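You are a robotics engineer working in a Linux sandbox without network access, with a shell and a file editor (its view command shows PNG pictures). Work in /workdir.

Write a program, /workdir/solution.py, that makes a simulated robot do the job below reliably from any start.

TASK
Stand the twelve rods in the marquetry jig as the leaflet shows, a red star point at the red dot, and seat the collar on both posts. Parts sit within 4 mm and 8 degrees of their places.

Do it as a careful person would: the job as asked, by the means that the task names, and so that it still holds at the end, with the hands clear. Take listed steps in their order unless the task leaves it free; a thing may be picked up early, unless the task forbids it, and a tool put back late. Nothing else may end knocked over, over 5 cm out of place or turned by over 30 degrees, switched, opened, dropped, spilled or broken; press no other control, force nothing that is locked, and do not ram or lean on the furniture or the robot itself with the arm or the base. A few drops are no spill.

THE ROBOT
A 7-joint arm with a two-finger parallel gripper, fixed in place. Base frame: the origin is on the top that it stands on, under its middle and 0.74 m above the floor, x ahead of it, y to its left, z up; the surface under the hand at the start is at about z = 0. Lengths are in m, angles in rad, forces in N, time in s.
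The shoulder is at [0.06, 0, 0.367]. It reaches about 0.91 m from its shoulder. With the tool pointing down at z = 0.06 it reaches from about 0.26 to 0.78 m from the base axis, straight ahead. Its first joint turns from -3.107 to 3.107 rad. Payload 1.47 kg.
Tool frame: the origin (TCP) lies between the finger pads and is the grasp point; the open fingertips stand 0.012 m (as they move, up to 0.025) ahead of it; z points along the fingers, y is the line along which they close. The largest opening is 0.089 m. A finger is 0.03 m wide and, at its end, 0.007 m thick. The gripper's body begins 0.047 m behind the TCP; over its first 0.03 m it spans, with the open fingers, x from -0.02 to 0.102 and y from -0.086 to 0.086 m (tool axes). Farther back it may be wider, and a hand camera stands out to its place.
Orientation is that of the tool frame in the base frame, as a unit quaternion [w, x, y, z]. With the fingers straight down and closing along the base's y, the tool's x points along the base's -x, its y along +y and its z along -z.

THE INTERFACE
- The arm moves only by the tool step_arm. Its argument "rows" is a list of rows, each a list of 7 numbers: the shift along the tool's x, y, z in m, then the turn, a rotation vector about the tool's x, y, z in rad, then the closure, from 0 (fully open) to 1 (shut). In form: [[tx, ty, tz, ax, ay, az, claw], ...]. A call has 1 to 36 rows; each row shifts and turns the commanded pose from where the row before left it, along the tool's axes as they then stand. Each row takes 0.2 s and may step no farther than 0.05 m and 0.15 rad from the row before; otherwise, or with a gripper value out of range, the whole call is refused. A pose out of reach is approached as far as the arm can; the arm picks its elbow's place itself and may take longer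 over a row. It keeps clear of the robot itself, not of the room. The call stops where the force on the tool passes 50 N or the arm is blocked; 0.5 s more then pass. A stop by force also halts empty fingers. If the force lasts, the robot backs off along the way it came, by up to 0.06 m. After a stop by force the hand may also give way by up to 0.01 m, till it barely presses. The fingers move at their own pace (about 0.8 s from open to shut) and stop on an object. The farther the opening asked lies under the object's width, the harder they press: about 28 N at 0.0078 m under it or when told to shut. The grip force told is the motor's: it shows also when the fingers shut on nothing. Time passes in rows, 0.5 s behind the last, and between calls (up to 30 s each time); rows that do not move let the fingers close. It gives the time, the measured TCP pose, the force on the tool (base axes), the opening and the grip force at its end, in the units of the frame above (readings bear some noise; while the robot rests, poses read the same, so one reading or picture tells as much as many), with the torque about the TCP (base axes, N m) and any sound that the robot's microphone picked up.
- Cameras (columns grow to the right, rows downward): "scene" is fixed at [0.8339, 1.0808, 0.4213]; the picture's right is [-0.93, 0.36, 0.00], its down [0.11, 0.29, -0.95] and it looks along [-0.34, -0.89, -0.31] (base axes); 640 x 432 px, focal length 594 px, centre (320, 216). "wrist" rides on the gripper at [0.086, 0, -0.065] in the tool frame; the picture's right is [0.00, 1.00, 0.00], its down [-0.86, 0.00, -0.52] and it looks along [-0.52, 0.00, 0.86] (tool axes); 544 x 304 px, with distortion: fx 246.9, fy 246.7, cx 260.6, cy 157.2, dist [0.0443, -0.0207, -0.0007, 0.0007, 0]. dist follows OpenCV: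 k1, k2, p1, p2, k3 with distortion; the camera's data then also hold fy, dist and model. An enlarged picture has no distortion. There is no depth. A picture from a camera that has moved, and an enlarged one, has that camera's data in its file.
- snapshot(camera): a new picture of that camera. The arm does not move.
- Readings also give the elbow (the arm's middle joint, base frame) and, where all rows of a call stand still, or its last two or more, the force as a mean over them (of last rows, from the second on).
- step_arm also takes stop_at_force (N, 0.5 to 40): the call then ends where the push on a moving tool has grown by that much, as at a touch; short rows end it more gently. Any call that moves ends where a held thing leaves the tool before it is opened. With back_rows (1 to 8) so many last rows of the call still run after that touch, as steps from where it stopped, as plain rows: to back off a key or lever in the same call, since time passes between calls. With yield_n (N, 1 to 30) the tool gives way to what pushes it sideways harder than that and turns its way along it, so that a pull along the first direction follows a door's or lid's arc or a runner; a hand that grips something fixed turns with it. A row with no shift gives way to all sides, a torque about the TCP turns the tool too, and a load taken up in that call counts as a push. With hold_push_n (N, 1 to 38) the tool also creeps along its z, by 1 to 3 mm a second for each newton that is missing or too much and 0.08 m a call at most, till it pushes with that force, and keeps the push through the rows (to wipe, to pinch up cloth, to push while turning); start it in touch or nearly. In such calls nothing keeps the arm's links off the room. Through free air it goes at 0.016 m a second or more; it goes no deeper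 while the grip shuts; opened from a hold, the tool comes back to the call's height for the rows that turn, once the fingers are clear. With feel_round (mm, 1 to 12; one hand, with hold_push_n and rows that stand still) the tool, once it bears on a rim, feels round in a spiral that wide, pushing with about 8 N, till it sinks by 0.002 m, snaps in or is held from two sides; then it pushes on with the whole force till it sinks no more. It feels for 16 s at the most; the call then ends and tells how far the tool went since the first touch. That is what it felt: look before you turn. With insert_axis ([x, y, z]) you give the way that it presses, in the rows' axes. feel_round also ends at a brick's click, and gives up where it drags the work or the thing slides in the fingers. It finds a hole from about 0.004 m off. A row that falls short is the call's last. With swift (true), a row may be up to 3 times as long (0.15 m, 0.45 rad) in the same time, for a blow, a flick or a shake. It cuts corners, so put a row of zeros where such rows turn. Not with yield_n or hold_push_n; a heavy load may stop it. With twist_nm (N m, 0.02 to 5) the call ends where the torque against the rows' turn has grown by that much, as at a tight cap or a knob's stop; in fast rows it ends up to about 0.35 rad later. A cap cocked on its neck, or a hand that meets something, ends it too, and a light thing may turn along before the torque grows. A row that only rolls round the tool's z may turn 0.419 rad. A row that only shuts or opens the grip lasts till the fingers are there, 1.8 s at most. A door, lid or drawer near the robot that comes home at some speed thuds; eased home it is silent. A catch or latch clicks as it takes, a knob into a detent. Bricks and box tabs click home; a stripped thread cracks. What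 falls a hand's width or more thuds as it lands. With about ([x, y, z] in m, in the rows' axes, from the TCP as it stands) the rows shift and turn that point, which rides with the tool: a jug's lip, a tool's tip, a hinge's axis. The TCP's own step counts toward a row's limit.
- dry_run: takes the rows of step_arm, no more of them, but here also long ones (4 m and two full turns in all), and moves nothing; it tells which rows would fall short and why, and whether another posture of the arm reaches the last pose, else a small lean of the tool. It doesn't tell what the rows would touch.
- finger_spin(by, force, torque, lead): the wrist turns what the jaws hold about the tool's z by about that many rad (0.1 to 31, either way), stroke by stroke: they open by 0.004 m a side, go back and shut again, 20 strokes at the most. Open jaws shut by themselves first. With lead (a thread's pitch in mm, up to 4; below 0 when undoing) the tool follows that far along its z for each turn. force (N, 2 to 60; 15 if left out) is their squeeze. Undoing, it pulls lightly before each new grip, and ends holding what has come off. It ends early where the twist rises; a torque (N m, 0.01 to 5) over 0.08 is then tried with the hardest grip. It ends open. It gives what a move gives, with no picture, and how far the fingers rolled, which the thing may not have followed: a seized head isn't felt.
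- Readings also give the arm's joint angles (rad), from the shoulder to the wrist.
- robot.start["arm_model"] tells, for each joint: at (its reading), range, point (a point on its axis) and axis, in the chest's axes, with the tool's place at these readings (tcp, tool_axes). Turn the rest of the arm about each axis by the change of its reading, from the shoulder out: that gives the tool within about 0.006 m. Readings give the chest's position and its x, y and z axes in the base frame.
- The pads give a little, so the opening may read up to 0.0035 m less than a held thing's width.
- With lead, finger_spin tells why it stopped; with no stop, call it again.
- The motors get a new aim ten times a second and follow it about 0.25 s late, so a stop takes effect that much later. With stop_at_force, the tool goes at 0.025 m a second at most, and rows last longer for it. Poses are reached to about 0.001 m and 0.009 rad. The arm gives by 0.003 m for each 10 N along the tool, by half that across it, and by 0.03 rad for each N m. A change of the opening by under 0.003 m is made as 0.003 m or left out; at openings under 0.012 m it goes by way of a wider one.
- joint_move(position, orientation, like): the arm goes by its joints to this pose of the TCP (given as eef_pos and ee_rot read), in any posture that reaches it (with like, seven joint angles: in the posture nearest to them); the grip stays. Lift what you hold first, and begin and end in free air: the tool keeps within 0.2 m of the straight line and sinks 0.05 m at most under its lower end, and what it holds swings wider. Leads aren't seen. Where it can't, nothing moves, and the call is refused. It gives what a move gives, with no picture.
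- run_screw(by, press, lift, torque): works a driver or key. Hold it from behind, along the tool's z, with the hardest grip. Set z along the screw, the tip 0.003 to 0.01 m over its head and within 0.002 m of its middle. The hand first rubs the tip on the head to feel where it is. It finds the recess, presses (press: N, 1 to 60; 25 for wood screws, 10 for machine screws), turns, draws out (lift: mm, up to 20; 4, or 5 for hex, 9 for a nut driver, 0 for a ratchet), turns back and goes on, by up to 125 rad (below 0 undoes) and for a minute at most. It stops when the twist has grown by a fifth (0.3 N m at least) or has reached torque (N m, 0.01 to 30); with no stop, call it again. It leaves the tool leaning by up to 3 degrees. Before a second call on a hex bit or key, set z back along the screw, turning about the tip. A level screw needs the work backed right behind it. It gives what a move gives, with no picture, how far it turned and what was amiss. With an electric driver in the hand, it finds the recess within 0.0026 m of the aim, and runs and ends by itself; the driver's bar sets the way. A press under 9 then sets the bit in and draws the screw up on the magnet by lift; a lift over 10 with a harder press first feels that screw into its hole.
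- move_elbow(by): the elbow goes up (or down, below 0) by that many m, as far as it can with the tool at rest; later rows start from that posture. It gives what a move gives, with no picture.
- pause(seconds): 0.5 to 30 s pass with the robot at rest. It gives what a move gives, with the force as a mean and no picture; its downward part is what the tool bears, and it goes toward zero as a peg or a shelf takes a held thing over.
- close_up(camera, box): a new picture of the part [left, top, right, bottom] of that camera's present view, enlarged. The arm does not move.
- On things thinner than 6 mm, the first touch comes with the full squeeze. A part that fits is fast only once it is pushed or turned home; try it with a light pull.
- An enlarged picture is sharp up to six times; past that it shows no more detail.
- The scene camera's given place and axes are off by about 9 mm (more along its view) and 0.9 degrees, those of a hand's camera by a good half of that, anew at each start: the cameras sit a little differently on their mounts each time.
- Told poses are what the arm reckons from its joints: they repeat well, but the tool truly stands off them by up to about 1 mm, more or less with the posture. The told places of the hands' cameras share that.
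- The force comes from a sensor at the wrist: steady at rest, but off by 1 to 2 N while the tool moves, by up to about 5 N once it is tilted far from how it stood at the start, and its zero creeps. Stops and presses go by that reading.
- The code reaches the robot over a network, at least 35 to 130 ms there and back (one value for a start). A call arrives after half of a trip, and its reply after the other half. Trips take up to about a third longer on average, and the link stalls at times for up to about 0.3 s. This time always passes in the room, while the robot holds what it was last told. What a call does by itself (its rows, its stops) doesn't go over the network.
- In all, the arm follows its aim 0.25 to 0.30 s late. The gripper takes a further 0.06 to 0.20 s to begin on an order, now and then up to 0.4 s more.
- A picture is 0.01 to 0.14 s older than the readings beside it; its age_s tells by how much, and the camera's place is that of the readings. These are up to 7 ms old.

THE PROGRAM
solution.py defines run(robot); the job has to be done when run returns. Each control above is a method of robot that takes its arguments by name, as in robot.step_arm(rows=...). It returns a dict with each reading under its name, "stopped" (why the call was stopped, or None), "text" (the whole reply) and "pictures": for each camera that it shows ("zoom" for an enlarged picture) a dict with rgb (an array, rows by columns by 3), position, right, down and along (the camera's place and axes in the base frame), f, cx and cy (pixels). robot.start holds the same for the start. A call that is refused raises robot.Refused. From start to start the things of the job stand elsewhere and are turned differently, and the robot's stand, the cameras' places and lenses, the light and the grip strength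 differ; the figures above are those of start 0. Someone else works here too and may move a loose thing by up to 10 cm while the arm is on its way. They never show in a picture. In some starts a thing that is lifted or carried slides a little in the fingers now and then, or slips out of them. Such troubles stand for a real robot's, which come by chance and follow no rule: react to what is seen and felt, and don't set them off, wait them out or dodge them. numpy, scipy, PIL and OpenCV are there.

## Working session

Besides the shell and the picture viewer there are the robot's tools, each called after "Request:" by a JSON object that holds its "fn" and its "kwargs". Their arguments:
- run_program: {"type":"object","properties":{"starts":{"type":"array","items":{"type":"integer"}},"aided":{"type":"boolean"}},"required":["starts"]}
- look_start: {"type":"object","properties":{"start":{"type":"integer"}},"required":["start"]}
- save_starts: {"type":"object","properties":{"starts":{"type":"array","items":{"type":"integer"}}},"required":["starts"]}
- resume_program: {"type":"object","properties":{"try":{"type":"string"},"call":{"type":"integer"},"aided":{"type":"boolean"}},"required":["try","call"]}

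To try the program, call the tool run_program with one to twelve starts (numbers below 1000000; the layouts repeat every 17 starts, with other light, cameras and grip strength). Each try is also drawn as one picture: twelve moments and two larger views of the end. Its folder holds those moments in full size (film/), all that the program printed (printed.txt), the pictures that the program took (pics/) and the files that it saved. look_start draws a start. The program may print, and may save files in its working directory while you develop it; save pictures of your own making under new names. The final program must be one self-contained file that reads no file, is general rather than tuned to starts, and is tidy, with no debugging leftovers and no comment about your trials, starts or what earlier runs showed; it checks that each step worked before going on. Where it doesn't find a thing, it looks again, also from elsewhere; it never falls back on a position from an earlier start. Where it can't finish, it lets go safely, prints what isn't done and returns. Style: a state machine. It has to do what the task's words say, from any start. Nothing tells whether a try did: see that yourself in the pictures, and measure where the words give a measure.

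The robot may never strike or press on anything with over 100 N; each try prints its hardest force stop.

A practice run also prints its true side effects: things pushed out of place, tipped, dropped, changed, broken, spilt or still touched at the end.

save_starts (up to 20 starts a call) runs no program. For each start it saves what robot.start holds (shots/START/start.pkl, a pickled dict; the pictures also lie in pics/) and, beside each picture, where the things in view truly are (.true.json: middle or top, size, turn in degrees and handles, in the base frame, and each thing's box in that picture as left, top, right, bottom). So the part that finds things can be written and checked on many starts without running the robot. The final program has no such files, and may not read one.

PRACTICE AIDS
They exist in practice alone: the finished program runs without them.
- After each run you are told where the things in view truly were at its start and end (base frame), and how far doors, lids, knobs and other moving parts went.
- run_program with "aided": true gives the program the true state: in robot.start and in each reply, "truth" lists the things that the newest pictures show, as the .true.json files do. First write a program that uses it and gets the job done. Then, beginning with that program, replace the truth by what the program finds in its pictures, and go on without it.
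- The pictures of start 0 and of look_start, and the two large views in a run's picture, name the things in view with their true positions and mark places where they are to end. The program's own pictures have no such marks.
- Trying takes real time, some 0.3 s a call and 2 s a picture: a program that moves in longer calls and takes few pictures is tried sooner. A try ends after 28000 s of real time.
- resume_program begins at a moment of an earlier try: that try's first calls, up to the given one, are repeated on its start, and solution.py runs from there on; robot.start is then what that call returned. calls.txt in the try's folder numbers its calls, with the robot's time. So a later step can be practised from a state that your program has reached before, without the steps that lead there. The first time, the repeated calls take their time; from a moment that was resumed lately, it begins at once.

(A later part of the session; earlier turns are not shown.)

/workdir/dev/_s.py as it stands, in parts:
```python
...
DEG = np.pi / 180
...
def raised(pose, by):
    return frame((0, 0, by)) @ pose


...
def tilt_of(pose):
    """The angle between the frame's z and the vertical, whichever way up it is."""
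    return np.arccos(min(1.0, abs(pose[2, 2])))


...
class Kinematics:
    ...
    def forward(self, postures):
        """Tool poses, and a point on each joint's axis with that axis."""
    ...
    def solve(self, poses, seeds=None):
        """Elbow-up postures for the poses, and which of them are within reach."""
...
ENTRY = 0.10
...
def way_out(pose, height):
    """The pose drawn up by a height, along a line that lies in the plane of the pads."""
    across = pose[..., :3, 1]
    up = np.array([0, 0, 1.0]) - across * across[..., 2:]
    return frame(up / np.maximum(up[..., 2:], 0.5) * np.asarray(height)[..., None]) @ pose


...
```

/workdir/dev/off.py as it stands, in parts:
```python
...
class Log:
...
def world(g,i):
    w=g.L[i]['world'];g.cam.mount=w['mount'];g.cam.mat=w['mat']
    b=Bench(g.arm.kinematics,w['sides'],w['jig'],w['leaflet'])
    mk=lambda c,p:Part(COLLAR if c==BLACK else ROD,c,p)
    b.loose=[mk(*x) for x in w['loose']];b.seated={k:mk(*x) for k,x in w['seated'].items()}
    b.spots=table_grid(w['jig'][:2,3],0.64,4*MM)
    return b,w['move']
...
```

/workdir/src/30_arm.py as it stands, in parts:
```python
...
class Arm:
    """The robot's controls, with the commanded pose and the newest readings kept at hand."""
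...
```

```bash
cd /workdir && cat src/80_job.py dev/hooks.py dev/debug.py dev/off.py dev/mont.py
```

```text
# ---------------------------------------------------------------- the job

class Job:
    """The state machine: each state is a method that returns the next state."""

    def __init__(self, robot):
        self.arm = Arm(robot)
        self.kinematics = self.arm.kinematics
        self.camera, self.pilot = Camera(self.arm), Pilot(self.arm)
        self.bench = self.move = None
        self.views = []
        self.setbacks = 0

    def run(self):
        state = self.survey
        while state is not None:
            try:
                state = state()
            except Trouble as trouble:
                print(f"Setback: {trouble}.")
                self.setbacks += 1
                state = self.recover if self.setbacks < 8 and self.bench else None

    # -- looking

    def look_round(self, position, rolls, surroundings):
        """Pictures all round from one place, the wrist turning under it."""
        views, side = [], np.sign(self.arm.posture[6]) or 1
        for roll in rolls:
            self.pilot.travel(hand_down(position, self.kinematics.azimuth(position) - side * roll), surroundings)
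            views.append(self.camera.look())
        return views

    def look_at(self, points, distance, roll, pitch=0.0):
        """A picture of the points from about that distance, with about that roll of the wrist."""
        middle, surroundings = points.mean(0), self.bench.surroundings()
        for farther, turn, lean in product((0, 0.05, 0.12), (0, 0.5, -0.5, 1.2, -1.2), (pitch, 0.4, -0.3)):
            pose = hand_down(middle, self.kinematics.azimuth(middle) - roll - turn, lean)
            pose = pose @ frame(-carry(self.camera.on_tool, np.array([[0, 0, distance + farther]]))[0])
            (posture,), (reachable,) = self.kinematics.solve(pose)
            if reachable and surroundings.room(posture, boxes_of(self.arm.gap)) > 0.03:
                self.pilot.travel(pose, surroundings)
                return self.camera.look(points)
        raise Trouble("there is no place to look from")

    # -- states

    def survey(self):
        """Find the mat, the jig and the leaflet from high above the table."""
        above = np.r_[self.arm.pose[:2, 3], 0.52]
        self.arm.slide(raised(self.arm.pose, max(0, 0.4 - self.arm.pose[2, 3])), step=0.04)
        self.views = self.look_round(above, (2.4, 0.8, -0.8, -2.4),
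                                     Surroundings(self.kinematics, [Part(STAND, BLACK, np.eye(4))]))
        self.camera.learn_light(self.views)
        jig, jig_score = search_table(self.views, JIG_MARKS, (0.2, 0), 0.7, 6 * MM, np.arange(0, 180, 5) * DEG)
        leaflet, leaflet_score = search_table(self.views, LEAFLET_MARKS, jig[:2, 3], 0.6, 8 * MM,
                                              np.arange(0, 360, 3) * DEG)
        if min(jig_score, leaflet_score) < 0.5:
            raise Trouble("the jig and the leaflet are not both in view")
        self.bench = Bench(self.kinematics, find_mat(self.views), jig, leaflet)
        return self.calibrate

    def calibrate(self):
        """Measure the jig and the camera's mount."""
        jig, side = self.bench.jig, np.sign(self.arm.posture[6])
        views = [self.look_at(carry(jig.pose, 1.15 * JIG.corners), distance, side * roll, pitch * DEG)
                 for roll, distance, pitch in ((2.4, 0.42, -12), (1.2, 0.29, 0), (0, 0.38, 15), (-1.2, 0.28, 0),
                                               (-2.4, 0.32, 0))]
        pose, self.camera.mount, support = calibrate(views, jig.pose)
        if support < 0.6:
            raise Trouble("the jig's edges do not fit the pictures")
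        jig.pose = face_the_dot(views, pose)
        return self.search

    def search(self):
        """Find the loose parts from above the jig."""
        bench = self.bench
        views = self.look_round(bench.jig.pose[:3, 3] + (0, 0, 0.4), (2.5, 1.25, 0, -1.25, -2.5), bench.surroundings())
        views, self.views = views + self.views, []
        if bench.spots is None:
            bench.map_spots(views)
        bench.leaflet.pose, _ = search_table(views, LEAFLET_MARKS, bench.leaflet.pose[:2, 3], 0.03, 3 * MM,
                                             yaw_of(bench.leaflet.pose) + np.arange(-4, 5) * DEG)
        bench.find_collar(views, bench.jig.pose[:2, 3], 0.65)
        bench.review(views)
        return self.choose

    def choose(self):
        """Plan the next move toward filling the next slot."""
        bench = self.bench
        slot = bench.next_slot()
        if slot is None:
            return self.finish
        parts = [part for part in bench.loose if part.colour == SLOTS[slot][0]]
        if not parts or any(bench.missing(colour) > 0 for colour in COLOUR_NAMES):
            raise Trouble("a part is not where it was")
        parts.sort(key=lambda part: apart(part.pose, bench.jig.pose))
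        self.move = self.straight_move(parts, slot) or self.staging_move(parts)
        if self.move is None:
            raise Trouble("no part can be gripped")
        return self.approach

    def slot_goals(self, slot):
        return self.bench.slot_pose(slot) @ (COLLAR_TURNS if SLOTS[slot][0] == BLACK else ROD_TURNS)

    def mat_goals(self, part, stances):
        return np.array([flat(*place[:2], yaw * DEG) @ stance for place in self.bench.free_places(part, 2)
                         for yaw in range(0, 360, 45) for stance in stances])

    def straight_move(self, parts, slot):
        """A move that takes one of the parts straight to the slot."""
        for part in parts:
            surroundings = self.bench.surroundings(part)
            for grip in TOP_GRIPS if part.shape is ROD else [TAB_GRIP]:
                move = best_move(surroundings, part, grip, slot, self.slot_goals(slot))
                if move:
                    return move
        return None

    def staging_move(self, parts):
        """A move that stands one of the rods where it is easy to take, or at least lays it there."""
        for grips, stances in ((SIDE_GRIPS, UPRIGHT @ ROD_TURNS[::2]), ([END_GRIP], LYING @ LYING_TURNS)):
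            for part in parts:
                surroundings, goals = self.bench.surroundings(part), self.mat_goals(part, stances)
                move = easiest(best_move(surroundings, part, grip, None, goals) for grip in grips)
                if move:
                    return move
        return None

    def sight(self, part):
        """Measure a loose part from where the hand is; tell whether it is still where it was."""
        bench, before = self.bench, part.pose
        view = self.camera.look(carry(before, part.shape.corners + 0.02 * np.sign(part.shape.corners)))
        if part.shape is ROD:
            bench.review([view])
        if part not in bench.loose:
            return False
        part.pose, support = measure([view], part.shape, part.pose, LEVEL * (3 * MM, 3 * MM, 0, 0, 0, 5 * DEG),
                                     (4, 2, 1, 0.7) if part.shape is COLLAR else (1.5, 1, 0.7), bench.screens(part))
        self.note("sight", part, support)
        return support > 0.4 and apart(part.pose, before) < 8 * MM

    def note(self, *things):
        pass

    def approach(self):
        """Bring the open fingers over the part, measuring it on the way."""
        arm, move = self.arm, self.move
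        arm.set_gap(move.grip.opening)
        self.pilot.travel(way_out(move.pick, ENTRY), self.bench.surroundings())
        if not self.sight(move.part):
            return self.choose
        top = carry(move.part.pose, move.part.shape.corners)[:, 2].max()
        if not arm.slide(way_out(move.pick, top + 0.012 - floor_room(move.pick, boxes_of(arm.gap))), force=8):
            raise Trouble("the hand met something")
        if not self.sight(move.part):
            arm.slide(way_out(arm.aim, 0.06))
            return self.choose
        return self.take

    def take(self):
        """Grip the part and lift it."""
        arm, move = self.arm, self.move
        if not arm.slide(move.pick, step=5 * MM, force=5):
            raise Trouble("the fingers met something")
        arm.set_gap(move.grip.width - 10 * MM)
        if not self.holds():
            raise Trouble("the grip missed")
        self.bench.loose.remove(move.part)
        self.tries = 0
        arm.slide(way_out(move.pick, ENTRY))
        return self.bring

    def holds(self):
        return -4 * MM < self.arm.gap - self.move.grip.width < 2 * MM

    def gauge(self):
        """Measure how the part sits in the fingers, and the jig beside it; tell whether the part has shifted."""
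        bench, move = self.bench, self.move
        part, before = move.part, inverse(move.grasp)
        part.pose = self.arm.pose @ before
        points = carry(part.pose, part.shape.corners + 0.01 * np.sign(part.shape.corners))
        view = self.camera.look(points if move.slot is None else np.vstack([points, carry(bench.jig.pose, level(hexagon(75), 20))]))
        guesses = [before]
        if part.shape is ROD:
            score = outline_score([view], [rod_values(view, part.colour, bench.screens())])
            guesses.append(climb(lambda poses: score(view.tool @ poses), before @ frame(np.zeros((4, 3))),
                                 np.array([8 * MM, 0, 8 * MM, 0, 15 * DEG, 0]))[0])
        spread = np.array([2 * MM, 0.5 * MM, 1 * MM, 0.5 * DEG, 2 * DEG, 1 * DEG])
        fits = [measure([view], part.shape, view.tool @ guess, spread, (3, 2, 1, 0.7), axes=view.tool) for guess in guesses]
        part.pose, support = fits[-1] if fits[-1][1] > fits[0][1] + 0.1 else fits[0]
        self.note("gauge", part.pose, support)
        if support < 0.4:
            raise Trouble("the part is not to be seen in the fingers")
        move.grasp = inverse(part.pose) @ view.tool
        self.correction = np.eye(4) if move.slot is None else bench.anchor(view, [part])
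        change = move.grasp @ before
        return np.linalg.norm(change[:3, 3]) > 2.5 * MM or np.linalg.norm(turn_of(change)) > 3 * DEG

    def reroute(self, keep_goal=True):
        """Find a goal for the part as it now sits in the fingers: the old one if possible, else one on the mat."""
        move, surroundings = self.move, self.bench.surroundings()
        stances = [UPRIGHT @ ROD_TURNS[::2], LYING @ LYING_TURNS] if move.part.shape is ROD else [np.eye(4)[None]]
        options = [(None, self.mat_goals(move.part, stance)) for stance in stances]
        if keep_goal:
            options.insert(0, (move.slot, [move.goal]))
        for slot, goals in options:
            self.move = best_delivery(surroundings, move.part, move.grip, slot, [move.grasp], [0], goals) or move
            if self.move is not move:
                return self.bring
        raise Trouble("there is no place for the part")

    def bring(self):
        """Carry the part to above its goal."""
        move = self.move
        if not self.holds():
            raise Trouble("the part slipped out")
        load = carry(inverse(move.grasp), move.part.shape.corners)
        self.pilot.travel(raised(move.goal @ move.grasp, ENTRY), self.bench.surroundings(), load)
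        if not self.holds():
            raise Trouble("the part slipped out")
        return self.reroute() if self.gauge() else self.set_down

    def set_down(self):
        """Line the part up just above its goal, lower it and let go."""
        arm, move = self.arm, self.move
        bottom = carry(move.goal, move.part.shape.corners)[:, 2].min()
        rim = ROD_TOPS - bottom if move.slot is not None else 0

        def lower(height, step, force=None):
            arrived = arm.slide(inverse(self.correction) @ raised(move.goal @ move.grasp, height), step, force)
            if not self.holds():
                raise Trouble("the part slipped out")
            return arrived

        lower(rim + 8 * MM, 0.015)
        if self.gauge():
            lower(ENTRY, 0.02)
            return self.reroute()
        lower(rim + 3 * MM, 3 * MM)
        if move.slot is not None:
            lower(rim - 6 * MM, 2 * MM, 10) and lower(move.lift, 4 * MM, 12)
        else:
            lower(0, 2 * MM, 5)
        short = arm.pose[2, 3] - (inverse(self.correction) @ move.release)[2, 3]
        self.note("lowered", short < 2.5 * MM, inverse(self.correction) @ move.release)
        if short > 2.5 * MM:
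            self.tries += 1
            lower(ENTRY, 0.01)
            return self.reroute(keep_goal=self.tries < 3)
        arm.set_gap(move.grip.width + RELEASE_PLAY)
        move.part.pose = move.goal
        if move.slot is None:
            self.bench.loose.append(move.part)
        else:
            self.bench.seated[move.slot] = move.part
        start = arm.aim
        arm.slide(way_out(start, 0.015), step=5 * MM)
        arm.slide(way_out(start, ENTRY - move.lift))
        return self.choose if move.slot is None else self.check

    def check(self):
        """See that the part sits in its slot."""
        bench, part = self.bench, self.move.part
        view = self.camera.look(carry(bench.jig.pose, np.vstack([JIG.corners, level(hexagon(50), 62)])))
        bench.anchor(view)
        pose, support = measure([view], part.shape, part.pose, LEVEL * (2 * MM, 2 * MM, 0, 0, 0, 3 * DEG),
                                (2.5, 1.5, 1, 0.7), bench.things(part))
        local = inverse(bench.jig.pose)
        self.note("check", Part(part.shape, part.colour, pose), round(support, 2), "off slot", np.round(((local @ pose)[:2, 3] - (local @ part.pose)[:2, 3]) * 1e3, 1), round(wrap(yaw_of(pose) - yaw_of(part.pose)) / DEG, 1))
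        return self.choose

    def recover(self):
        """Let go, draw the hand up and look at everything anew."""
        arm = self.arm
        if self.move:
            arm.set_gap(max(arm.gap + RELEASE_PLAY, self.move.grip.opening))
        arm.slide(way_out(arm.aim, max(0, 0.17 - arm.pose[2, 3])), step=0.01)
        return self.search

    def finish(self):
        points = carry(self.bench.jig.pose, JIG.corners)
        for roll in (1.5, -1.5):
            self.look_at(points, 0.3, roll)
        print("Done.")


def run(robot):
    Job(robot).run()

# ---- development only: print what the states do
def _truth_near(pose, name):
    T = [t for t in (SPY.truth or []) if name in t['name']]
    return min(T, key=lambda t: np.linalg.norm(np.array(t['centre']) - pose[:3, 3]), default=None)
def _diff(part, pose):
    t = _truth_near(pose, COLOUR_NAMES.get(part.colour, 'collar'))
    if t is None: return 'no truth'
    c = pose[:3, 3] + (pose[:3, 2] * 0.0065 if part.shape is COLLAR else 0)
    return f"truth-own {np.round((np.array(t['centre']) - c) * 1e3, 1)} yaw {wrap(t['yaw'] * DEG - yaw_of(pose), np.pi) / DEG:.1f} tilt {t['tilt']}"
def _note(self, what, *a):
    m = self.move
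    if what == 'sight':
        print(f'   [{SPY.n}|{len(_LOG) - 1}] sight sup {a[1]:.2f}', _diff(a[0], a[0].pose))
    elif what == 'gauge':
        new = inverse(self.arm.pose) @ a[0]; old = inverse(m.grasp)
        print(f'   [{SPY.n}|{len(_LOG) - 1}] gauge sup {a[1]:.2f} shift {np.round((new[:3, 3] - old[:3, 3]) * 1e3, 1)} turn {np.round(turn_of(new @ inverse(old)) / DEG, 1)} gap {self.arm.gap}', _diff(m.part, a[0]))
    elif what == 'lowered':
        print(f'   [{SPY.n}] lowered {a[0]} off {np.round((self.arm.pose[:3, 3] - a[1][:3, 3]) * 1e3, 1)} F {self.arm.reading["contact_force"]}')
    elif what == 'check':
        print(f'   [{SPY.n}|{len(_LOG) - 1}] check', _diff(a[0], a[0].pose), *a[2:])
    else:
        print(f'   [{SPY.n}|{len(_LOG) - 1}]', what, *a)
Job.note = _note
def _wrap_state(name):
    f = getattr(Job, name)
    def g(self):
        global JOB
        JOB = self
        r = f(self); m = self.move
        if name == 'choose' and r.__name__ == 'approach':
            p = m.part.pose @ m.grasp
            print(f'[{SPY.n}] t={SPY.last["time"]:.0f} slot {m.slot} {COLOUR_NAMES.get(m.part.colour, "collar")} at {np.round(m.part.pose[:3, 3], 3)} tilt {tilt_of(m.part.pose) / DEG:.0f} -> {np.round(m.goal[:3, 3], 3)} w {m.grip.width * 1e3:.0f}/{m.grip.opening * 1e3:.0f} lean {tilt_of(p) / DEG:.0f}/{tilt_of(m.goal @ m.grasp) / DEG:.0f} effort {m.effort:.1f}')
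        elif name in ('survey', 'calibrate', 'search'):
            b = self.bench
            print(f'[{SPY.n}] {name}: jig {np.round(b.jig.pose[:2, 3], 4)} {yaw_of(b.jig.pose) / DEG:.2f} mount {np.round(self.camera.mount[:3, 3] * 1e3, 1)} missing', [b.missing(c) for c in (BROWN, RED, YELLOW, BLACK)])
        return r
    g.__name__ = name
    setattr(Job, name, g)
for _n in ('survey', 'calibrate', 'search', 'choose'): _wrap_state(_n)
def _world():
    j = globals().get('JOB')
    if not j or not j.bench: return None
    b = j.bench; m = j.move
    return dict(mount=j.camera.mount, mat=j.camera.mat, sides=b.mat, jig=b.jig.pose, leaflet=b.leaflet.pose, loose=[(p.colour, p.pose) for p in b.loose], seated={k: (p.colour, p.pose) for k, p in b.seated.items()},
                move=m and dict(colour=m.part.colour, pose=m.part.pose, grasp=m.grasp, goal=m.goal, slot=m.slot, width=m.grip.width))


# ---- development only: record pictures and truth
import pickle as _pickle, time as _time, traceback as _tb
_LOG = []
class _Spy:
    def __init__(s, robot):
        s._r = robot; s.start = robot.start; s.Refused = robot.Refused; s.last = robot.start; s.n = 0; s.truth = robot.start.get('truth')
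        _LOG.append(dict(tag='start', start={k: v for k, v in robot.start.items() if k != 'pictures'}, pic=robot.start['pictures'].get('scene'), wrist=robot.start['pictures'].get('wrist')))
    def __getattr__(s, name):
        def call(**k):
            s.n += 1
            try:
                r = getattr(s._r, name)(**k)
            except s.Refused as e:
                print(f'   [{s.n}] {name} refused: {e}'); raise
            if 'eef_pos' in r: s.last = r
            if r.get('truth'): s.truth = r['truth']
            if r.get('stopped'): print(f'   [{s.n}] {name} stopped: {r["stopped"][:110]} F {r.get("contact_force")}')
            for key in r:
                if 'sound' in key or 'heard' in key: print(f'   [{s.n}] {key}: {r[key]}')
            for cam, pic in r.get('pictures', {}).items():
                import sys
                f = sys._getframe(1); names = []
                while f and len(names) < 5:
                    names.append(f.f_code.co_name); f = f.f_back
                _LOG.append(dict(tag=f'{s.n}:' + '/'.join(names[1:4]), n=s.n, pic=pic, truth=r.get('truth'), world=globals().get('_world', lambda: None)(), last={k: v for k, v in s.last.items() if k not in ('pictures', 'truth', 'text', 'arm_model')}))
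            return r
        return call
_run = run
def run(robot):
    global SPY
    SPY = _Spy(robot); t = _time.time(); c = _time.process_time()
    try:
        _run(SPY)
    except Exception:
        print(_tb.format_exc())
    finally:
        _pickle.dump(_LOG, open('log.pkl', 'wb'))
        print(f'real {_time.time() - t:.0f} s, cpu {_time.process_time() - c:.0f} s')
"""offline helpers: load a log and rebuild views"""
import pickle,glob,sys,time,types,numpy as np,cv2
np.set_printoptions(precision=3,suppress=True,linewidth=170)
src=''.join(open(f).read() for f in sorted(glob.glob('/workdir/src/*.py')))
open('/workdir/dev/_s.py','w').write(src)
sys.path.insert(0,'/workdir/dev')
from _s import *
class Log:
        s.path=path
        s.L=pickle.load(open(path+'/log.pkl','rb'));st=dict(s.L[0]['start'])
        st['pictures']={'wrist':s.L[0].get('wrist') or pickle.load(open('/workdir/shots/0/start.pkl','rb'))['pictures']['wrist']}
        s.robot=types.SimpleNamespace(start=st);s.arm=Arm(s.robot);s.cam=Camera(s.arm)
    def view(s,i):
        l=s.L[i];return View(s.cam,l['pic'],tool_pose(l['last']),l['last']['finger_gap'])
    def truth(s,idx):
        out={}
        for i in idx:
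            for t in s.L[i]['truth'] or []: out[(t['name'],tuple(t['centre']))]=t
        return list(out.values())
PAL=np.array([[60,140,60],[200,200,200],[0,0,0],[20,70,130],[0,0,255],[0,230,255],[255,0,255],[255,128,0]],np.uint8)
def tile(ims,nc,path='/workdir/dev/z.png',k=1):
    ims=[cv2.resize(i,(544,307)) if i.shape[:2]!=(307,544) else i for i in ims]
    while len(ims)%nc: ims.append(ims[0]*0)
    cv2.imwrite(path,cv2.resize(np.vstack([np.hstack(ims[i:i+nc]) for i in range(0,len(ims),nc)]),None,fx=k,fy=k,interpolation=cv2.INTER_AREA))
def bgr(v): return np.ascontiguousarray(v.rgb[...,::-1].astype(np.uint8))
def draw(im,v,shape,pose,col=(255,0,0)):
    for b in shape.blocks:
        cv2.polylines(im,[cv2.convexHull((np.clip(v.project(carry(pose,b)),-2e3,2e3)*8).round().astype(np.int32))],True,col,1,cv2.LINE_AA,3)
    return im
def world(g,i):
    w=g.L[i]['world'];g.cam.mount=w['mount'];g.cam.mat=w['mat']
    b=Bench(g.arm.kinematics,w['sides'],w['jig'],w['leaflet'])
    mk=lambda c,p:Part(COLLAR if c==BLACK else ROD,c,p)
    b.loose=[mk(*x) for x in w['loose']];b.seated={k:mk(*x) for k,x in w['seated'].items()}
    b.spots=table_grid(w['jig'][:2,3],0.64,4*MM)
    return b,w['move']
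def dots(im,v,shape,pose,col=(255,0,0)):
    for q in v.project(carry(pose,shape.edges[0][~shape.hides(shape.edges[0],(inverse(pose)@v.pose)[:3,3],-3e-4)])): cv2.circle(im,tuple((q*8).round().astype(int).clip(-9999,9999).tolist()),5,col,-1,cv2.LINE_AA,3)
    return im
import pickle,cv2,numpy as np,sys
L=pickle.load(open(sys.argv[1],'rb'));idx=eval(sys.argv[2]) if len(sys.argv)>2 else range(len(L));nc=int(sys.argv[3]) if len(sys.argv)>3 else 3
ims=[]
for i in idx:
    l=L[i];im=cv2.resize(np.ascontiguousarray(l['pic']['rgb'][...,::-1]),(544,307),interpolation=cv2.INTER_AREA);cv2.putText(im,f"{i} {l['tag']}",(5,20),0,0.6,(0,0,255),2);ims.append(im)
while len(ims)%nc: ims.append(ims[0]*0)
cv2.imwrite('dev/z.png',np.vstack([np.hstack(ims[i:i+nc]) for i in range(0,len(ims),nc)]))
```

```bash
cd /workdir && cut -c1-210 runs/013_start0/printed.txt | head -150; ls runs/013_start0
```

```text
[9] survey: jig [0.512 0.126] 45.00 mount [0. 0. 0.] missing [6, 3, 3, 1]
[20] calibrate: jig [0.5055 0.1307] 45.02 mount [ 9.6  0.8 -2.1] missing [6, 3, 3, 1]
[30] search: jig [0.5055 0.1307] 45.02 mount [ 9.6  0.8 -2.1] missing [0, 0, 0, 0]
[30] t=35 slot 0 brown at [0.411 0.21  0.025] tilt 0 -> [0.546 0.12  0.037] w 24/40 lean 0/0 effort -0.0
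   [33|15] sight sup 0.87 truth-own [-0.6 -0.1  0. ] yaw 0.5 tilt 0
Setback: a part is not where it was.
[48] search: jig [0.5055 0.1307] 45.02 mount [ 9.6  0.8 -2.1] missing [0, 0, 0, 0]
[48] t=64 slot 0 brown at [0.43  0.258 0.025] tilt 0 -> [0.546 0.12  0.037] w 24/40 lean 0/0 effort -0.0
   [51|22] sight sup 0.97 truth-own [-0.   0.4  0. ] yaw 0.1 tilt 0
   [53|23] sight sup 0.87 truth-own [-0.2  0.4  0. ] yaw 0.4 tilt 0
   [58|24] gauge sup 0.92 shift [-0.4 -0.1 -0. ] turn [-0.2  0.3 -0.1] gap 0.0235 truth-own [-0.5 -0.4  0.2] yaw -0.3 tilt 1
   [60|25] gauge sup 0.89 shift [ 0.1 -0.2 -0. ] turn [-0.   0.3  0.3] gap 0.0235 truth-own [-0.6 -0.4  0.3] yaw 0.4 tilt 1
   [63] lowered True off [ 0.8  0.3 -0.1] F [-0.3, 0.0, -0.1]
   [67|26] check truth-own [ 0.4  0.4 -0. ] yaw -0.6 tilt 0 off slot [ 0.2 -0.5] 0.5
[67] t=100 slot 1 brown at [0.68  0.17  0.025] tilt 0 -> [0.516 0.09  0.037] w 24/40 lean 0/0 effort 0.2
   [70|27] sight sup 0.99 truth-own [1.2 0.1 0. ] yaw 0.1 tilt 0
   [72|28] sight sup 0.86 truth-own [1.6 0.2 0. ] yaw 0.5 tilt 0
   [77|29] gauge sup 0.78 shift [-0.5  0.   0.3] turn [0.2 0.3 0.2] gap 0.0235 truth-own [1.6 0.7 0.2] yaw 0.3 tilt 1
   [79|30] gauge sup 0.71 shift [ 0.2 -0.1 -0.2] turn [ 0.2  1.  -1. ] gap 0.0235 truth-own [0.6 0.6 0.2] yaw -1.2 tilt 0
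   [82] lowered True off [-0.  -0.3 -0.2] F [-0.2, 0.2, 0.0]
   [86|31] check truth-own [ 0.4  0.2 -0. ] yaw 0.6 tilt 0 off slot [-0.1 -0.4] -0.6
[86] t=127 slot 2 brown at [ 0.386 -0.039  0.025] tilt 0 -> [0.476 0.101 0.037] w 24/40 lean 0/0 effort 0.4
   [89|32] sight sup 0.95 truth-own [0.1 0.9 0. ] yaw 0.1 tilt 0
   [91|33] sight sup 0.93 truth-own [0.2 0.9 0. ] yaw 0.0 tilt 0
   [96|34] gauge sup 0.95 shift [-0.2 -0.1 -0.4] turn [ 0.2  0.2 -0.2] gap 0.0235 truth-own [-1.3  0.3  0.6] yaw 0.1 tilt 1
   [98|35] gauge sup 0.90 shift [-0.1 -0.7 -0. ] turn [ 0.   0.  -0.2] gap 0.0235 truth-own [-1.1  0.4 -0.2] yaw -0.3 tilt 0
   [101] lowered True off [ 0.5  0.2 -0.1] F [-0.2, -0.4, 0.9]
   [105|36] check truth-own [ 0.1 -0.1 -0. ] yaw -0.0 tilt 0 off slot [0.2 0. ] 0.0
[105] t=153 slot 3 brown at [0.511 0.346 0.025] tilt 0 -> [0.535 0.16  0.037] w 24/40 lean 0/0 effort 0.3
   [108|37] sight sup 0.91 truth-own [-0.2  0.2  0. ] yaw -0.5 tilt 0
   [110|38] sight sup 0.91 truth-own [-0.5  0.   0. ] yaw -0.1 tilt 0
   [115|39] gauge sup 0.90 shift [-0.3  0.1 -0.4] turn [-0.2  0.1  0.3] gap 0.0235 truth-own [-0.  -0.7 -0.1] yaw 0.1 tilt 1
   [117|40] gauge sup 0.90 shift [-0.1  0.1 -0.1] turn [-0.1 -0.   0.3] gap 0.0235 truth-own [ 0.2 -0.8  0.3] yaw 0.4 tilt 1
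   [120] lowered True off [ 0.6  0.3 -0.1] F [-0.3, 0.0, 0.1]
   [124|41] check truth-own [ 0.2 -0.  -0. ] yaw -0.5 tilt 0 off slot [ 0.2 -0.7] 0.5
[124] t=183 slot 4 brown at [0.66  0.342 0.025] tilt 0 -> [0.495 0.171 0.037] w 24/40 lean 0/0 effort 0.1
   [127|42] sight sup 0.90 truth-own [ 0.2 -0.4  0. ] yaw 0.3 tilt 0
   [129|43] sight sup 0.85 truth-own [-0.3 -0.6  0. ] yaw 0.4 tilt 0
   [134|44] gauge sup 0.86 shift [-0.5 -0.1  0. ] turn [-0.2 -0.1  0. ] gap 0.0235 truth-own [-0.9  0.4 -0.6] yaw -0.0 tilt 0
   [136|45] gauge sup 0.78 shift [0.1 0.2 0.2] turn [-0.2 -0.1 -0. ] gap 0.0235 truth-own [-0.3 -0.2  0.2] yaw 0.1 tilt 0
   [139] lowered True off [-0.2 -0.1  0.1] F [-0.3, -0.2, 0.2]
   [143|46] check truth-own [ 0.2  0.2 -0. ] yaw 0.2 tilt 0 off slot [-0.9  0.2] -0.2
[143] t=212 slot None brown at [0.186 0.06  0.025] tilt 0 -> [0.365 0.251 0.025] w 46/62 lean 30/30 effort 1.2
   [147|47] sight sup 1.00 truth-own [0.7 0.4 0. ] yaw 0.4 tilt 0
   [149|48] sight sup 0.71 truth-own [2.2 0.5 0. ] yaw 7.4 tilt 0
   [154|49] gauge sup 0.61 shift [ 0.7  0.4 -0.2] turn [-0.2  1.2 -0.4] gap 0.0451 truth-own [ 0.4 -2.2  0.2] yaw 6.5 tilt 0
   [156|50] gauge sup 0.73 shift [-0.2  0.4  0.3] turn [-0.2  1.8 -1.1] gap 0.0451 truth-own [ 0.5 -3.1  0.6] yaw 5.8 tilt 1
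   [158] lowered True off [0.  0.4 0.3] F [-0.5, -0.4, 0.8]
[161] t=238 slot 5 brown at [0.365 0.251 0.025] tilt 0 -> [0.465 0.142 0.037] w 24/40 lean 0/0 effort 3.5
   [164|51] sight sup 0.89 truth-own [-0.1  0.3  0. ] yaw 0.1 tilt 0
   [166|52] sight sup 0.87 truth-own [-0.4 -0.   0. ] yaw -0.3 tilt 0
   [169] step_arm stopped: stopped in row 4: the held thing left the tool; the commanded pose is now the measured one F [-0.7, -0.2, 0.0]
Setback: the part slipped out.
[181] search: jig [0.5055 0.1307] 45.02 mount [ 9.6  0.8 -2.1] missing [0, 0, 0, 0]
[181] t=265 slot 5 brown at [0.364 0.249 0.025] tilt 0 -> [0.465 0.142 0.037] w 24/40 lean 0/0 effort 3.5
   [185|58] sight sup 0.88 truth-own [-0.1  0.9  0. ] yaw -0.1 tilt 0
   [187|59] sight sup 0.86 truth-own [-0.3  0.8  0. ] yaw -0.4 tilt 0
   [192|60] gauge sup 0.85 shift [ 0.4 -0.2 -0.1] turn [-0.1  0.2 -0.2] gap 0.0235 truth-own [-0.9 -0.1 -0. ] yaw -0.4 tilt 0
   [194|61] gauge sup 0.85 shift [-0.2  0.1  0.2] turn [-0.2 -0.2 -0.1] gap 0.0235 truth-own [-0.6 -0.2 -0.2] yaw -1.0 tilt 1
   [197] lowered True off [ 0.1  0.5 -0.3] F [-0.5, -0.4, -0.2]
   [201|62] check truth-own [ 0.  -0.7 -0. ] yaw -1.1 tilt 0 off slot [0.2 0.1] 2.1
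[201] t=300 slot 6 red at [0.388 0.065 0.025] tilt 0 -> [0.488 0.148 0.037] w 24/40 lean 0/0 effort 3.9
   [204|63] sight sup 0.92 truth-own [ 0.5 -0.2  0. ] yaw 0.2 tilt 0
   [206|64] sight sup 0.85 truth-own [ 0.6 -0.3  0. ] yaw 0.3 tilt 0
   [211|65] gauge sup 0.78 shift [ 0.2 -0.3 -0.1] turn [-0.1  0.1 -0.1] gap 0.0235 truth-own [ 0.1 -0.6  0.3] yaw -0.1 tilt 0
   [213|66] gauge sup 0.87 shift [0.6 0.2 0.1] turn [0.1 0.4 0.3] gap 0.0235 truth-own [-0.1 -0.4  0.5] yaw 0.2 tilt 0
   [216] lowered True off [-0.2  0.2  0. ] F [-0.3, -0.3, 0.0]
   [220|67] check truth-own [-0.4 -0.1 -0. ] yaw 0.4 tilt 0 off slot [-0.5  0.8] -0.4
[220] t=326 slot 7 red at [0.612 0.288 0.025] tilt 0 -> [0.499 0.107 0.037] w 24/40 lean 0/0 effort 3.9
   [223|68] sight sup 0.88 truth-own [-0.6  0.5  0. ] yaw -0.3 tilt 0
   [225|69] sight sup 0.96 truth-own [-0.8  0.3  0. ] yaw -0.3 tilt 0
   [230|70] gauge sup 0.83 shift [ 0.  -0.2  0.4] turn [-0.1  0.3 -0.2] gap 0.0235 truth-own [0.8 0.2 0.4] yaw -0.1 tilt 0
   [232|71] gauge sup 0.94 shift [-0.2  0.5 -0.5] turn [-0.6  0.  -0.5] gap 0.0235 truth-own [ 0.7  0.8 -0.4] yaw -0.7 tilt 0
   [235] lowered True off [ 0.   0.2 -0.4] F [-0.5, -0.3, -0.3]
   [239|72] check truth-own [ 0.6 -0.3 -0. ] yaw -0.4 tilt 0 off slot [-0.6  0.6] -0.7
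[239] t=355 slot None red at [0.78  0.218 0.025] tilt 0 -> [0.485 0.351 0.025] w 24/40 lean 15/15 effort 0.1
   [243|73] sight sup 1.00 truth-own [ 1.  -0.8  0. ] yaw 0.3 tilt 0
   [245|74] sight sup 0.91 truth-own [ 1.  -0.6  0. ] yaw 0.5 tilt 0
   [251|75] gauge sup 0.96 shift [-1.  -0.1  0.1] turn [-0.1  0.2 -0. ] gap 0.0235 truth-own [ 0.5 -1.4  0.5] yaw -0.2 tilt 0
   [253|76] gauge sup 0.85 shift [ 0.3 -0.   0. ] turn [-0.1  0.4  0.1] gap 0.0235 truth-own [ 0.7 -0.9  0.3] yaw -0.0 tilt 0
   [255] lowered True off [ 0.4  0.5 -0. ] F [-0.9, -0.1, 0.1]
[258] t=381 slot 8 red at [0.485 0.351 0.025] tilt 0 -> [0.529 0.137 0.037] w 24/40 lean 0/0 effort 3.9
   [261|77] sight sup 0.90 truth-own [-1.2  0.   0. ] yaw -0.2 tilt 0
   [263|78] sight sup 0.96 truth-own [-1.1 -0.   0. ] yaw -0.2 tilt 0
   [268|79] gauge sup 0.90 shift [ 0.6 -0.3  0. ] turn [-0.1  0.4  0.1] gap 0.0235 truth-own [-0.2 -0.3 -0.2] yaw 0.2 tilt 0
   [270|80] gauge sup 0.86 shift [-0.  -0.1 -0.1] turn [-0.  -0.   0.1] gap 0.0235 truth-own [ 0.1 -0.1 -0. ] yaw 0.2 tilt 0
   [273] lowered True off [ 0.5 -0.4 -0.2] F [-0.6, -0.1, -0.3]
   [277|81] check truth-own [-0.1 -0.2 -0. ] yaw -1.0 tilt 0 off slot [0.3 0.1] -1.0
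[277] t=408 slot 9 yellow at [0.26  0.19  0.025] tilt 0 -> [0.512 0.154 0.037] w 24/40 lean 0/0 effort 3.9
   [280|82] sight sup 0.92 truth-own [-0.5  0.8  0. ] yaw -0.6 tilt 0
   [282|83] sight sup 0.89 truth-own [-0.4  0.6  0. ] yaw -0.3 tilt 0
   [286] joint_move stopped: the held thing left the tool; the commanded pose is now the measured one F [-0.1, -0.9, -0.4]
   [286] heard: thud
Setback: the arm did not get through.
[298] search: jig [0.5055 0.1307] 45.02 mount [ 9.6  0.8 -2.1] missing [0, 0, 0, 0]
[298] t=437 slot 9 yellow at [0.424 0.187 0.025] tilt 0 -> [0.512 0.154 0.037] w 24/40 lean 0/0 effort 3.9
   [301|89] sight sup 0.86 truth-own [-0.1  0.8  0. ] yaw -0.1 tilt 0
   [303|90] sight sup 0.85 truth-own [-0.5  0.7  0. ] yaw -0.2 tilt 0
   [308|91] gauge sup 0.87 shift [-0.1 -0.3  0. ] turn [0.1 0.6 0.1] gap 0.0235 truth-own [-0.1 -0.7  0.4] yaw 0.1 tilt 0
   [310|92] gauge sup 0.78 shift [ 0.7  0.2 -0.3] turn [-0.2  0.2 -0.3] gap 0.0235 truth-own [ 0.  -0.2 -0.1] yaw -0.3 tilt 1
   [313] lowered True off [ 0.1  0.1 -0.3] F [-0.8, -0.3, -0.8]
   [317|93] check truth-own [ 0.4  0.  -0. ] yaw -3.0 tilt 0 off slot [-0.2 -0. ] 1.0
[317] t=467 slot 10 yellow at [ 0.399 -0.109  0.025] tilt 0 -> [0.482 0.124 0.037] w 24/40 lean 0/0 effort 3.9
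   [320|94] sight sup 0.91 truth-own [-1.1 -0.1  0. ] yaw 0.2 tilt 0
   [322|95] sight sup 0.89 truth-own [-1.1 -0.1  0. ] yaw -0.1 tilt 0
   [327|96] gauge sup 0.80 shift [ 0.9  0.1 -0.2] turn [-0.1 -0.3 -0.4] gap 0.0235 truth-own [ 0.  -0.3  0.4] yaw -0.5 tilt 0
   [329|97] gauge sup 0.91 shift [-0.1 -0.1 -0.3] turn [-0.1  0.5 -0. ] gap 0.0235 truth-own [ 0.2 -0.1  0.1] yaw -0.3 tilt 0
   [332] lowered True off [ 0.1  0.1 -0.5] F [-0.8, -0.3, -0.3]
   [336|98] check truth-own [ 0.6  0.6 -0. ] yaw -1.2 tilt 0 off slot [-0.4  0.5] 1.1
[336] t=492 slot None yellow at [0.74  0.448 0.025] tilt 0 -> [0.485 0.371 0.025] w 24/40 lean 30/30 effort 0.6
   [340|99] sight sup 0.83 truth-own [ 0.8 -1.1  0. ] yaw -0.6 tilt 0
   [342|100] sight sup 0.83 truth-own [ 0.5 -1.2  0. ] yaw -1.4 tilt 0
   [346] joint_move refused: it found no way there; nothing moved
Setback: the arm did not get through.
   [347] heard: thud
[359] search: jig [0.5055 0.1307] 45.02 mount [ 9.6  0.8 -2.1] missing [0, 0, 0, 0]
Setback: no part can be gripped.
[370] search: jig [0.5055 0.1307] 45.02 mount [ 9.6  0.8 -2.1] missing [0, 0, 0, 0]
Setback: no part can be gripped.
[381] search: jig [0.5055 0.1307] 45.02 mount [ 9.6  0.8 -2.1] missing [0, 0, 0, 0]
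Setback: no part can be gripped.
[392] search: jig [0.5055 0.1307] 45.02 mount [ 9.6  0.8 -2.1] missing [0, 0, 0, 0]
Setback: no part can be gripped.
real 398 s, cpu 45 s
calls.txt
film
film.png
log.pkl
pics
printed.txt
solution.py
```

View /workdir/runs/013_start0/film.png

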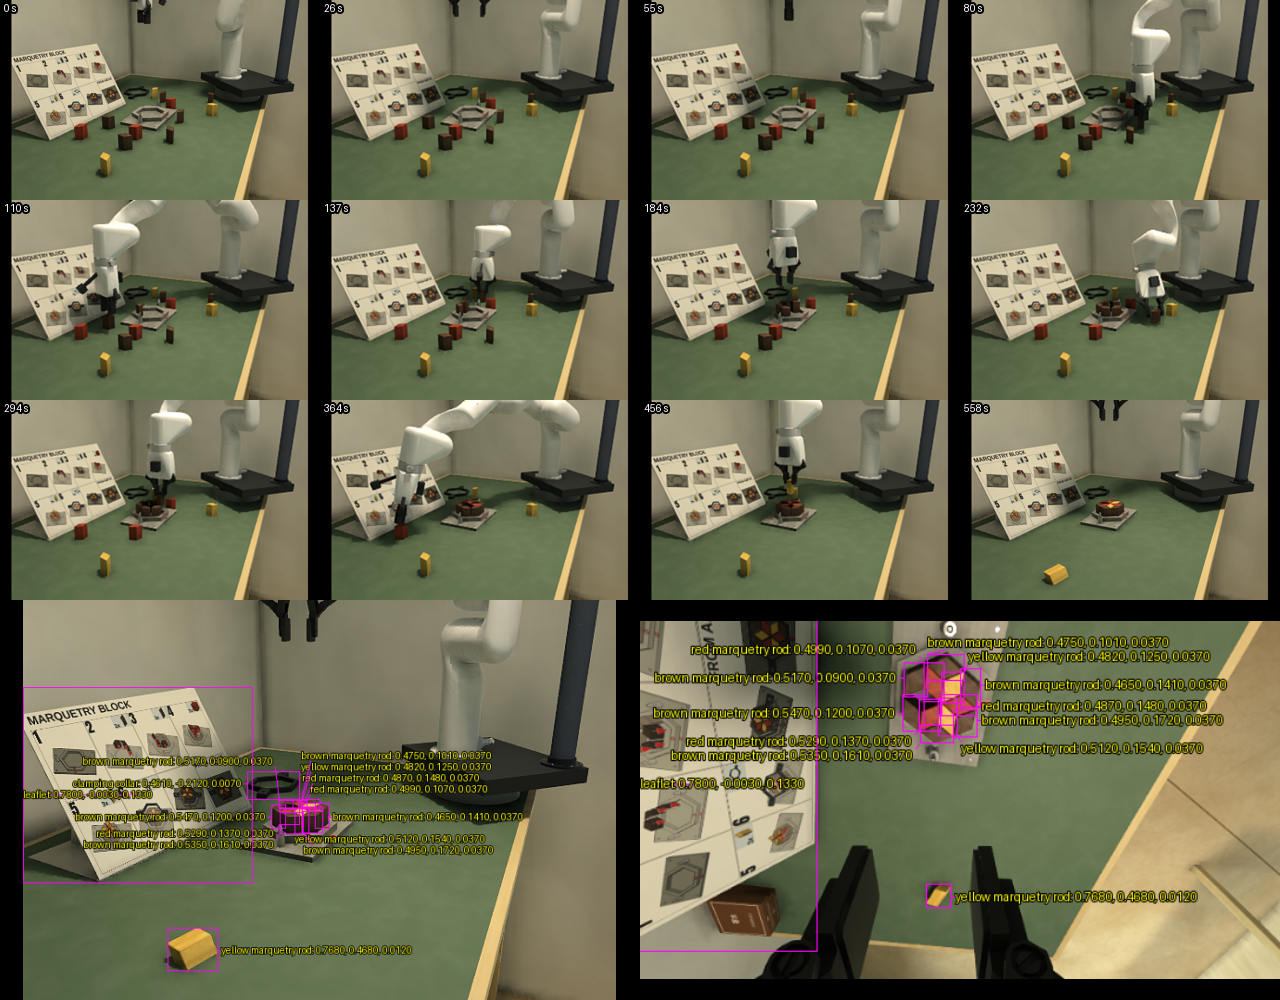

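```bash
cd /workdir && tail -60 runs/013_start0/calls.txt | cut -c1-260 | head -30; ls runs; ls runs/013_start0/film
```

```text
332 488.0 s step_arm
333 488.9 s step_arm
334 490.3 s step_arm
335 491.7 s step_arm
336 491.8 s close_up
337 494.4 s step_arm
338 496.3 s joint_move
339 498.1 s joint_move
340 498.1 s close_up
341 501.0 s step_arm
342 501.1 s close_up
343 503.8 s step_arm
344 505.2 s step_arm
345 507.1 s step_arm
346 508.4 s step_arm
347 509.6 s step_arm
348 511.1 s joint_move
349 512.8 s joint_move
350 512.8 s close_up
351 515.0 s joint_move
352 515.1 s close_up
353 517.3 s joint_move
354 517.4 s close_up
355 519.6 s joint_move
356 519.6 s close_up
357 521.9 s joint_move
358 521.9 s close_up
359 524.1 s step_arm
360 524.9 s joint_move
361 524.9 s close_up
002_start0
003_start0
004_start0
005_start0
006_start0
006_start13
007_start0
008_start0
009_start15
010_start2
010_start5
010_start6
010_start9
011_start0
011_start13
011_start2
011_start5
011_start6
012_start0
013_start0
00_0s.png
01_26s.png
02_55s.png
03_80s.png
04_110s.png
05_137s.png
06_184s.png
07_232s.png
08_294s.png
09_364s.png
10_456s.png
11_558s.png
```

```bash
cd /workdir && cat > dev/t9.py <<'E'
from off import *
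g=Log('/workdir/runs/013_start0')
for i in (73,74,75,99,100,101):
    l=g.L[i]['last'];print(i,g.L[i]['tag'],l['eef_pos'],l['joint angles'])
b,m=world(g,100);K=g.arm.kinematics
print(K.low,K.high)
pick=m['pose']@m['grasp']
q0=K.solve(way_out(pick,ENTRY),np.array(g.L[100]['last']['joint angles']))[0][0]
q1=K.solve(raised(m['goal']@m['grasp'],ENTRY))[0][0]
print(q0,q1)
for q in np.linspace(q0,q1,7):
    p=K.forward(q)[0][0];print(p[:3,3],tilt_of(p)/DEG)
E
cd dev && python3 t9.py
```

```text
73 243:sight/approach/run [0.7756, 0.2193, 0.1415] [0.346, 1.063, -0.033, 1.021, -0.131, 0.831, 0.588]
74 245:sight/approach/run [0.7756, 0.2204, 0.0879] [0.347, 1.168, -0.038, 0.988, -0.133, 0.761, 0.6]
75 251:gauge/bring/run [0.4814, 0.353, 0.1415] [0.812, 0.492, -0.052, 1.977, -0.386, 0.634, 1.593]
99 340:sight/approach/run [0.7333, 0.432, 0.143] [0.489, 1.21, 0.044, 0.836, 0.417, 0.721, 2.22]
100 342:sight/approach/run [0.7318, 0.4355, 0.0888] [0.522, 1.297, 0.021, 0.84, 0.438, 0.592, 2.29]
101 351:look_round/search/g [0.5053, 0.1306, 0.4] [0.321, -0.054, -0.035, 1.892, 0.002, 1.302, 2.501]
[-3.054 -2.025 -3.054 -0.052 -3.054 -1.658 -3.054] [3.054 2.059 3.054 3.159 3.054 3.107 3.054]
[0.494 1.171 0.07  0.923 0.348 0.624 2.351] [ 0.958  0.542 -0.071  1.927 -0.752  0.742 -1.136]
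[0.732 0.435 0.143] 29.99999999999998
[0.681 0.448 0.133] 21.498426765028103
[0.632 0.449 0.128] 14.902346678698411
[0.586 0.44  0.127] 12.990782688556543
[0.544 0.424 0.13 ] 16.823683215164984
[0.505 0.403 0.135] 23.19557106635381
[0.471 0.379 0.143] 29.99999999999999
```

```bash
cd /workdir && cat > dev/e10.py <<'E'
def run(robot):
    import pickle
    st=pickle.load(open('/workdir/shots/0/start.pkl','rb')) if False else None
    print(robot.start['eef_pos'],robot.start['joint angles'],'arm_model' in robot.start)
    arm=Arm(robot);K=arm.kinematics
    q0=arm.posture;p0=arm.pose
    q1=np.array([0.958,0.542,-0.071,1.927,-0.752,0.742,-1.136])
    def attempt(name,q,like=True,dz=0):
        p=raised(K.forward(q)[0][0],dz)
        x,y,z,w=Rotation.from_matrix(p[:3,:3]).as_quat().tolist()
        try:
            r=robot.joint_move(position=p[:3,3].tolist(),orientation=[w,x,y,z],**({'like':q.tolist()} if like else {}))
            print(name,'OK',r['eef_pos'],r['joint angles'],r['time'],r['stopped'])
            x,y,z,w=Rotation.from_matrix(p0[:3,:3]).as_quat().tolist()
            try:
                r=robot.joint_move(position=p0[:3,3].tolist(),orientation=[w,x,y,z],like=q0.tolist());print('  back ok',r['joint angles'])
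            except robot.Refused as e: print('  back refused',e);return True
        except robot.Refused as e: print(name,'refused',e)
    mid=(q0+q1)/2
    for a in (('mid',mid),('mid nolike',mid,False),('full',q1),('mid up',mid,True,0.05),('third',q0+(q1-q0)/3),('roll only',np.r_[q0[:6],mid[6]]),('noroll',np.r_[mid[:6],q0[6]]),('sixth',q0+(q1-q0)/6),('up',q0,True,0.05)):
        if attempt(*a): break
E
cat src/10_base.py src/30_arm.py dev/e10.py > solution.py
```

```text
(no output)
```

Request:
{"fn": "resume_program", "kwargs": {"try": "013_start0", "call": 345}}

```text
start 0: the program ran to its end; ended at 548 s after 17 calls; force stops 0; side effects: none; picture: runs/014_start0/film.png
truly, at the start (base frame, m): red marquetry rod middle [0.611, 0.288, 0.025], turned 178.0 degrees; yellow marquetry rod middle [0.261, 0.191, 0.025], turned 151.0 degrees; red marquetry rod middle [0.781, 0.219, 0.025], turned -160.0 degrees; yellow marquetry rod middle [0.741, 0.449, 0.025], turned -90.0 degrees; red marquetry rod middle [0.39, 0.067, 0.025], turned -8.0 degrees; yellow marquetry rod middle [0.399, -0.107, 0.025], turned -146.0 degrees; brown marquetry rod middle [0.511, 0.347, 0.025], turned -91.0 degrees; brown marquetry rod middle [0.68, 0.171, 0.025], turned 169.0 degrees; brown marquetry rod middle [0.66, 0.343, 0.025], turned -31.0 degrees; brown marquetry rod middle [0.411, 0.211, 0.025], turned -150.0 degrees; brown marquetry rod middle [0.189, 0.062, 0.025], turned -92.0 degrees; brown marquetry rod middle [0.385, -0.037, 0.025], turned -150.0 degrees; clamping collar middle [0.461, -0.212, 0.007], turned -124.0 degrees
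truly, at the end (base frame, m): red marquetry rod middle [0.499, 0.107, 0.037], turned 74.0 degrees; yellow marquetry rod middle [0.512, 0.154, 0.037], turned 73.0 degrees; red marquetry rod middle [0.529, 0.137, 0.037], turned -165.0 degrees; yellow marquetry rod middle [0.733, 0.454, 0.012], turned -89.0 degrees; red marquetry rod middle [0.487, 0.148, 0.037], turned -45.0 degrees; yellow marquetry rod middle [0.482, 0.125, 0.037], turned 15.0 degrees; brown marquetry rod middle [0.535, 0.161, 0.037], turned -46.0 degrees; brown marquetry rod middle [0.517, 0.09, 0.037], turned -165.0 degrees; brown marquetry rod middle [0.495, 0.172, 0.037], turned -165.0 degrees; brown marquetry rod middle [0.547, 0.12, 0.037], turned -105.0 degrees; brown marquetry rod middle [0.465, 0.141, 0.037], turned -105.0 degrees; brown marquetry rod middle [0.475, 0.101, 0.037], turned -45.0 degrees; clamping collar middle [0.461, -0.212, 0.007], turned -124.0 degrees; leaflet middle [0.78, -0.003, 0.133], turned -141.0 degrees
[0.7322, 0.4356, 0.1417] [0.525, 1.18, 0.005, 0.904, 0.438, 0.646, 2.302] True
mid refused it found no way there; nothing moved
mid nolike OK [0.5899, 0.4356, 0.1267] [0.19, 1.059, 0.803, 1.347, -1.014, 0.962, 0.979] 509.8 None
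  back ok [0.447, 1.299, 0.206, 0.702, 0.148, 0.979, 2.012]
full OK [0.4703, 0.3792, 0.142] [0.922, 0.541, -0.028, 1.925, -0.782, 0.756, -1.122] 516.3 None
  back ok [0.527, 1.182, -0.002, 0.902, 0.456, 0.649, 2.29]
mid up OK [0.5893, 0.4359, 0.176] [0.735, 0.777, -0.021, 1.412, -0.159, 0.782, 0.571] 523.6 None
  back ok [0.538, 1.182, -0.021, 0.901, 0.471, 0.651, 2.292]
third OK [0.6356, 0.4446, 0.1275] [0.672, 0.97, -0.023, 1.239, 0.042, 0.684, 1.154] 528.4 None
  back ok [0.531, 1.189, -0.01, 0.885, 0.459, 0.661, 2.295]
roll only OK [0.7322, 0.4358, 0.1412] [0.517, 1.176, 0.024, 0.913, 0.414, 0.632, 0.595] 533.2 None
  back ok [0.527, 1.182, -0.002, 0.901, 0.449, 0.649, 2.3]
noroll OK [0.5895, 0.4356, 0.1264] [0.744, 0.862, -0.035, 1.412, -0.161, 0.698, 2.309] 538.2 None
  back ok [0.529, 1.176, 0.003, 0.909, 0.44, 0.641, 2.304]
sixth OK [0.6836, 0.4441, 0.1311] [0.579, 1.072, 0.019, 1.084, 0.209, 0.649, 1.742] 542.6 None
  back ok [0.531, 1.178, -0.005, 0.909, 0.454, 0.644, 2.293]
up OK [0.7318, 0.4351, 0.1898] [0.536, 1.091, -0.024, 0.927, 0.443, 0.71, 2.325] 545.7 None
  back ok [0.534, 1.178, -0.01, 0.899, 0.456, 0.653, 2.299]
```

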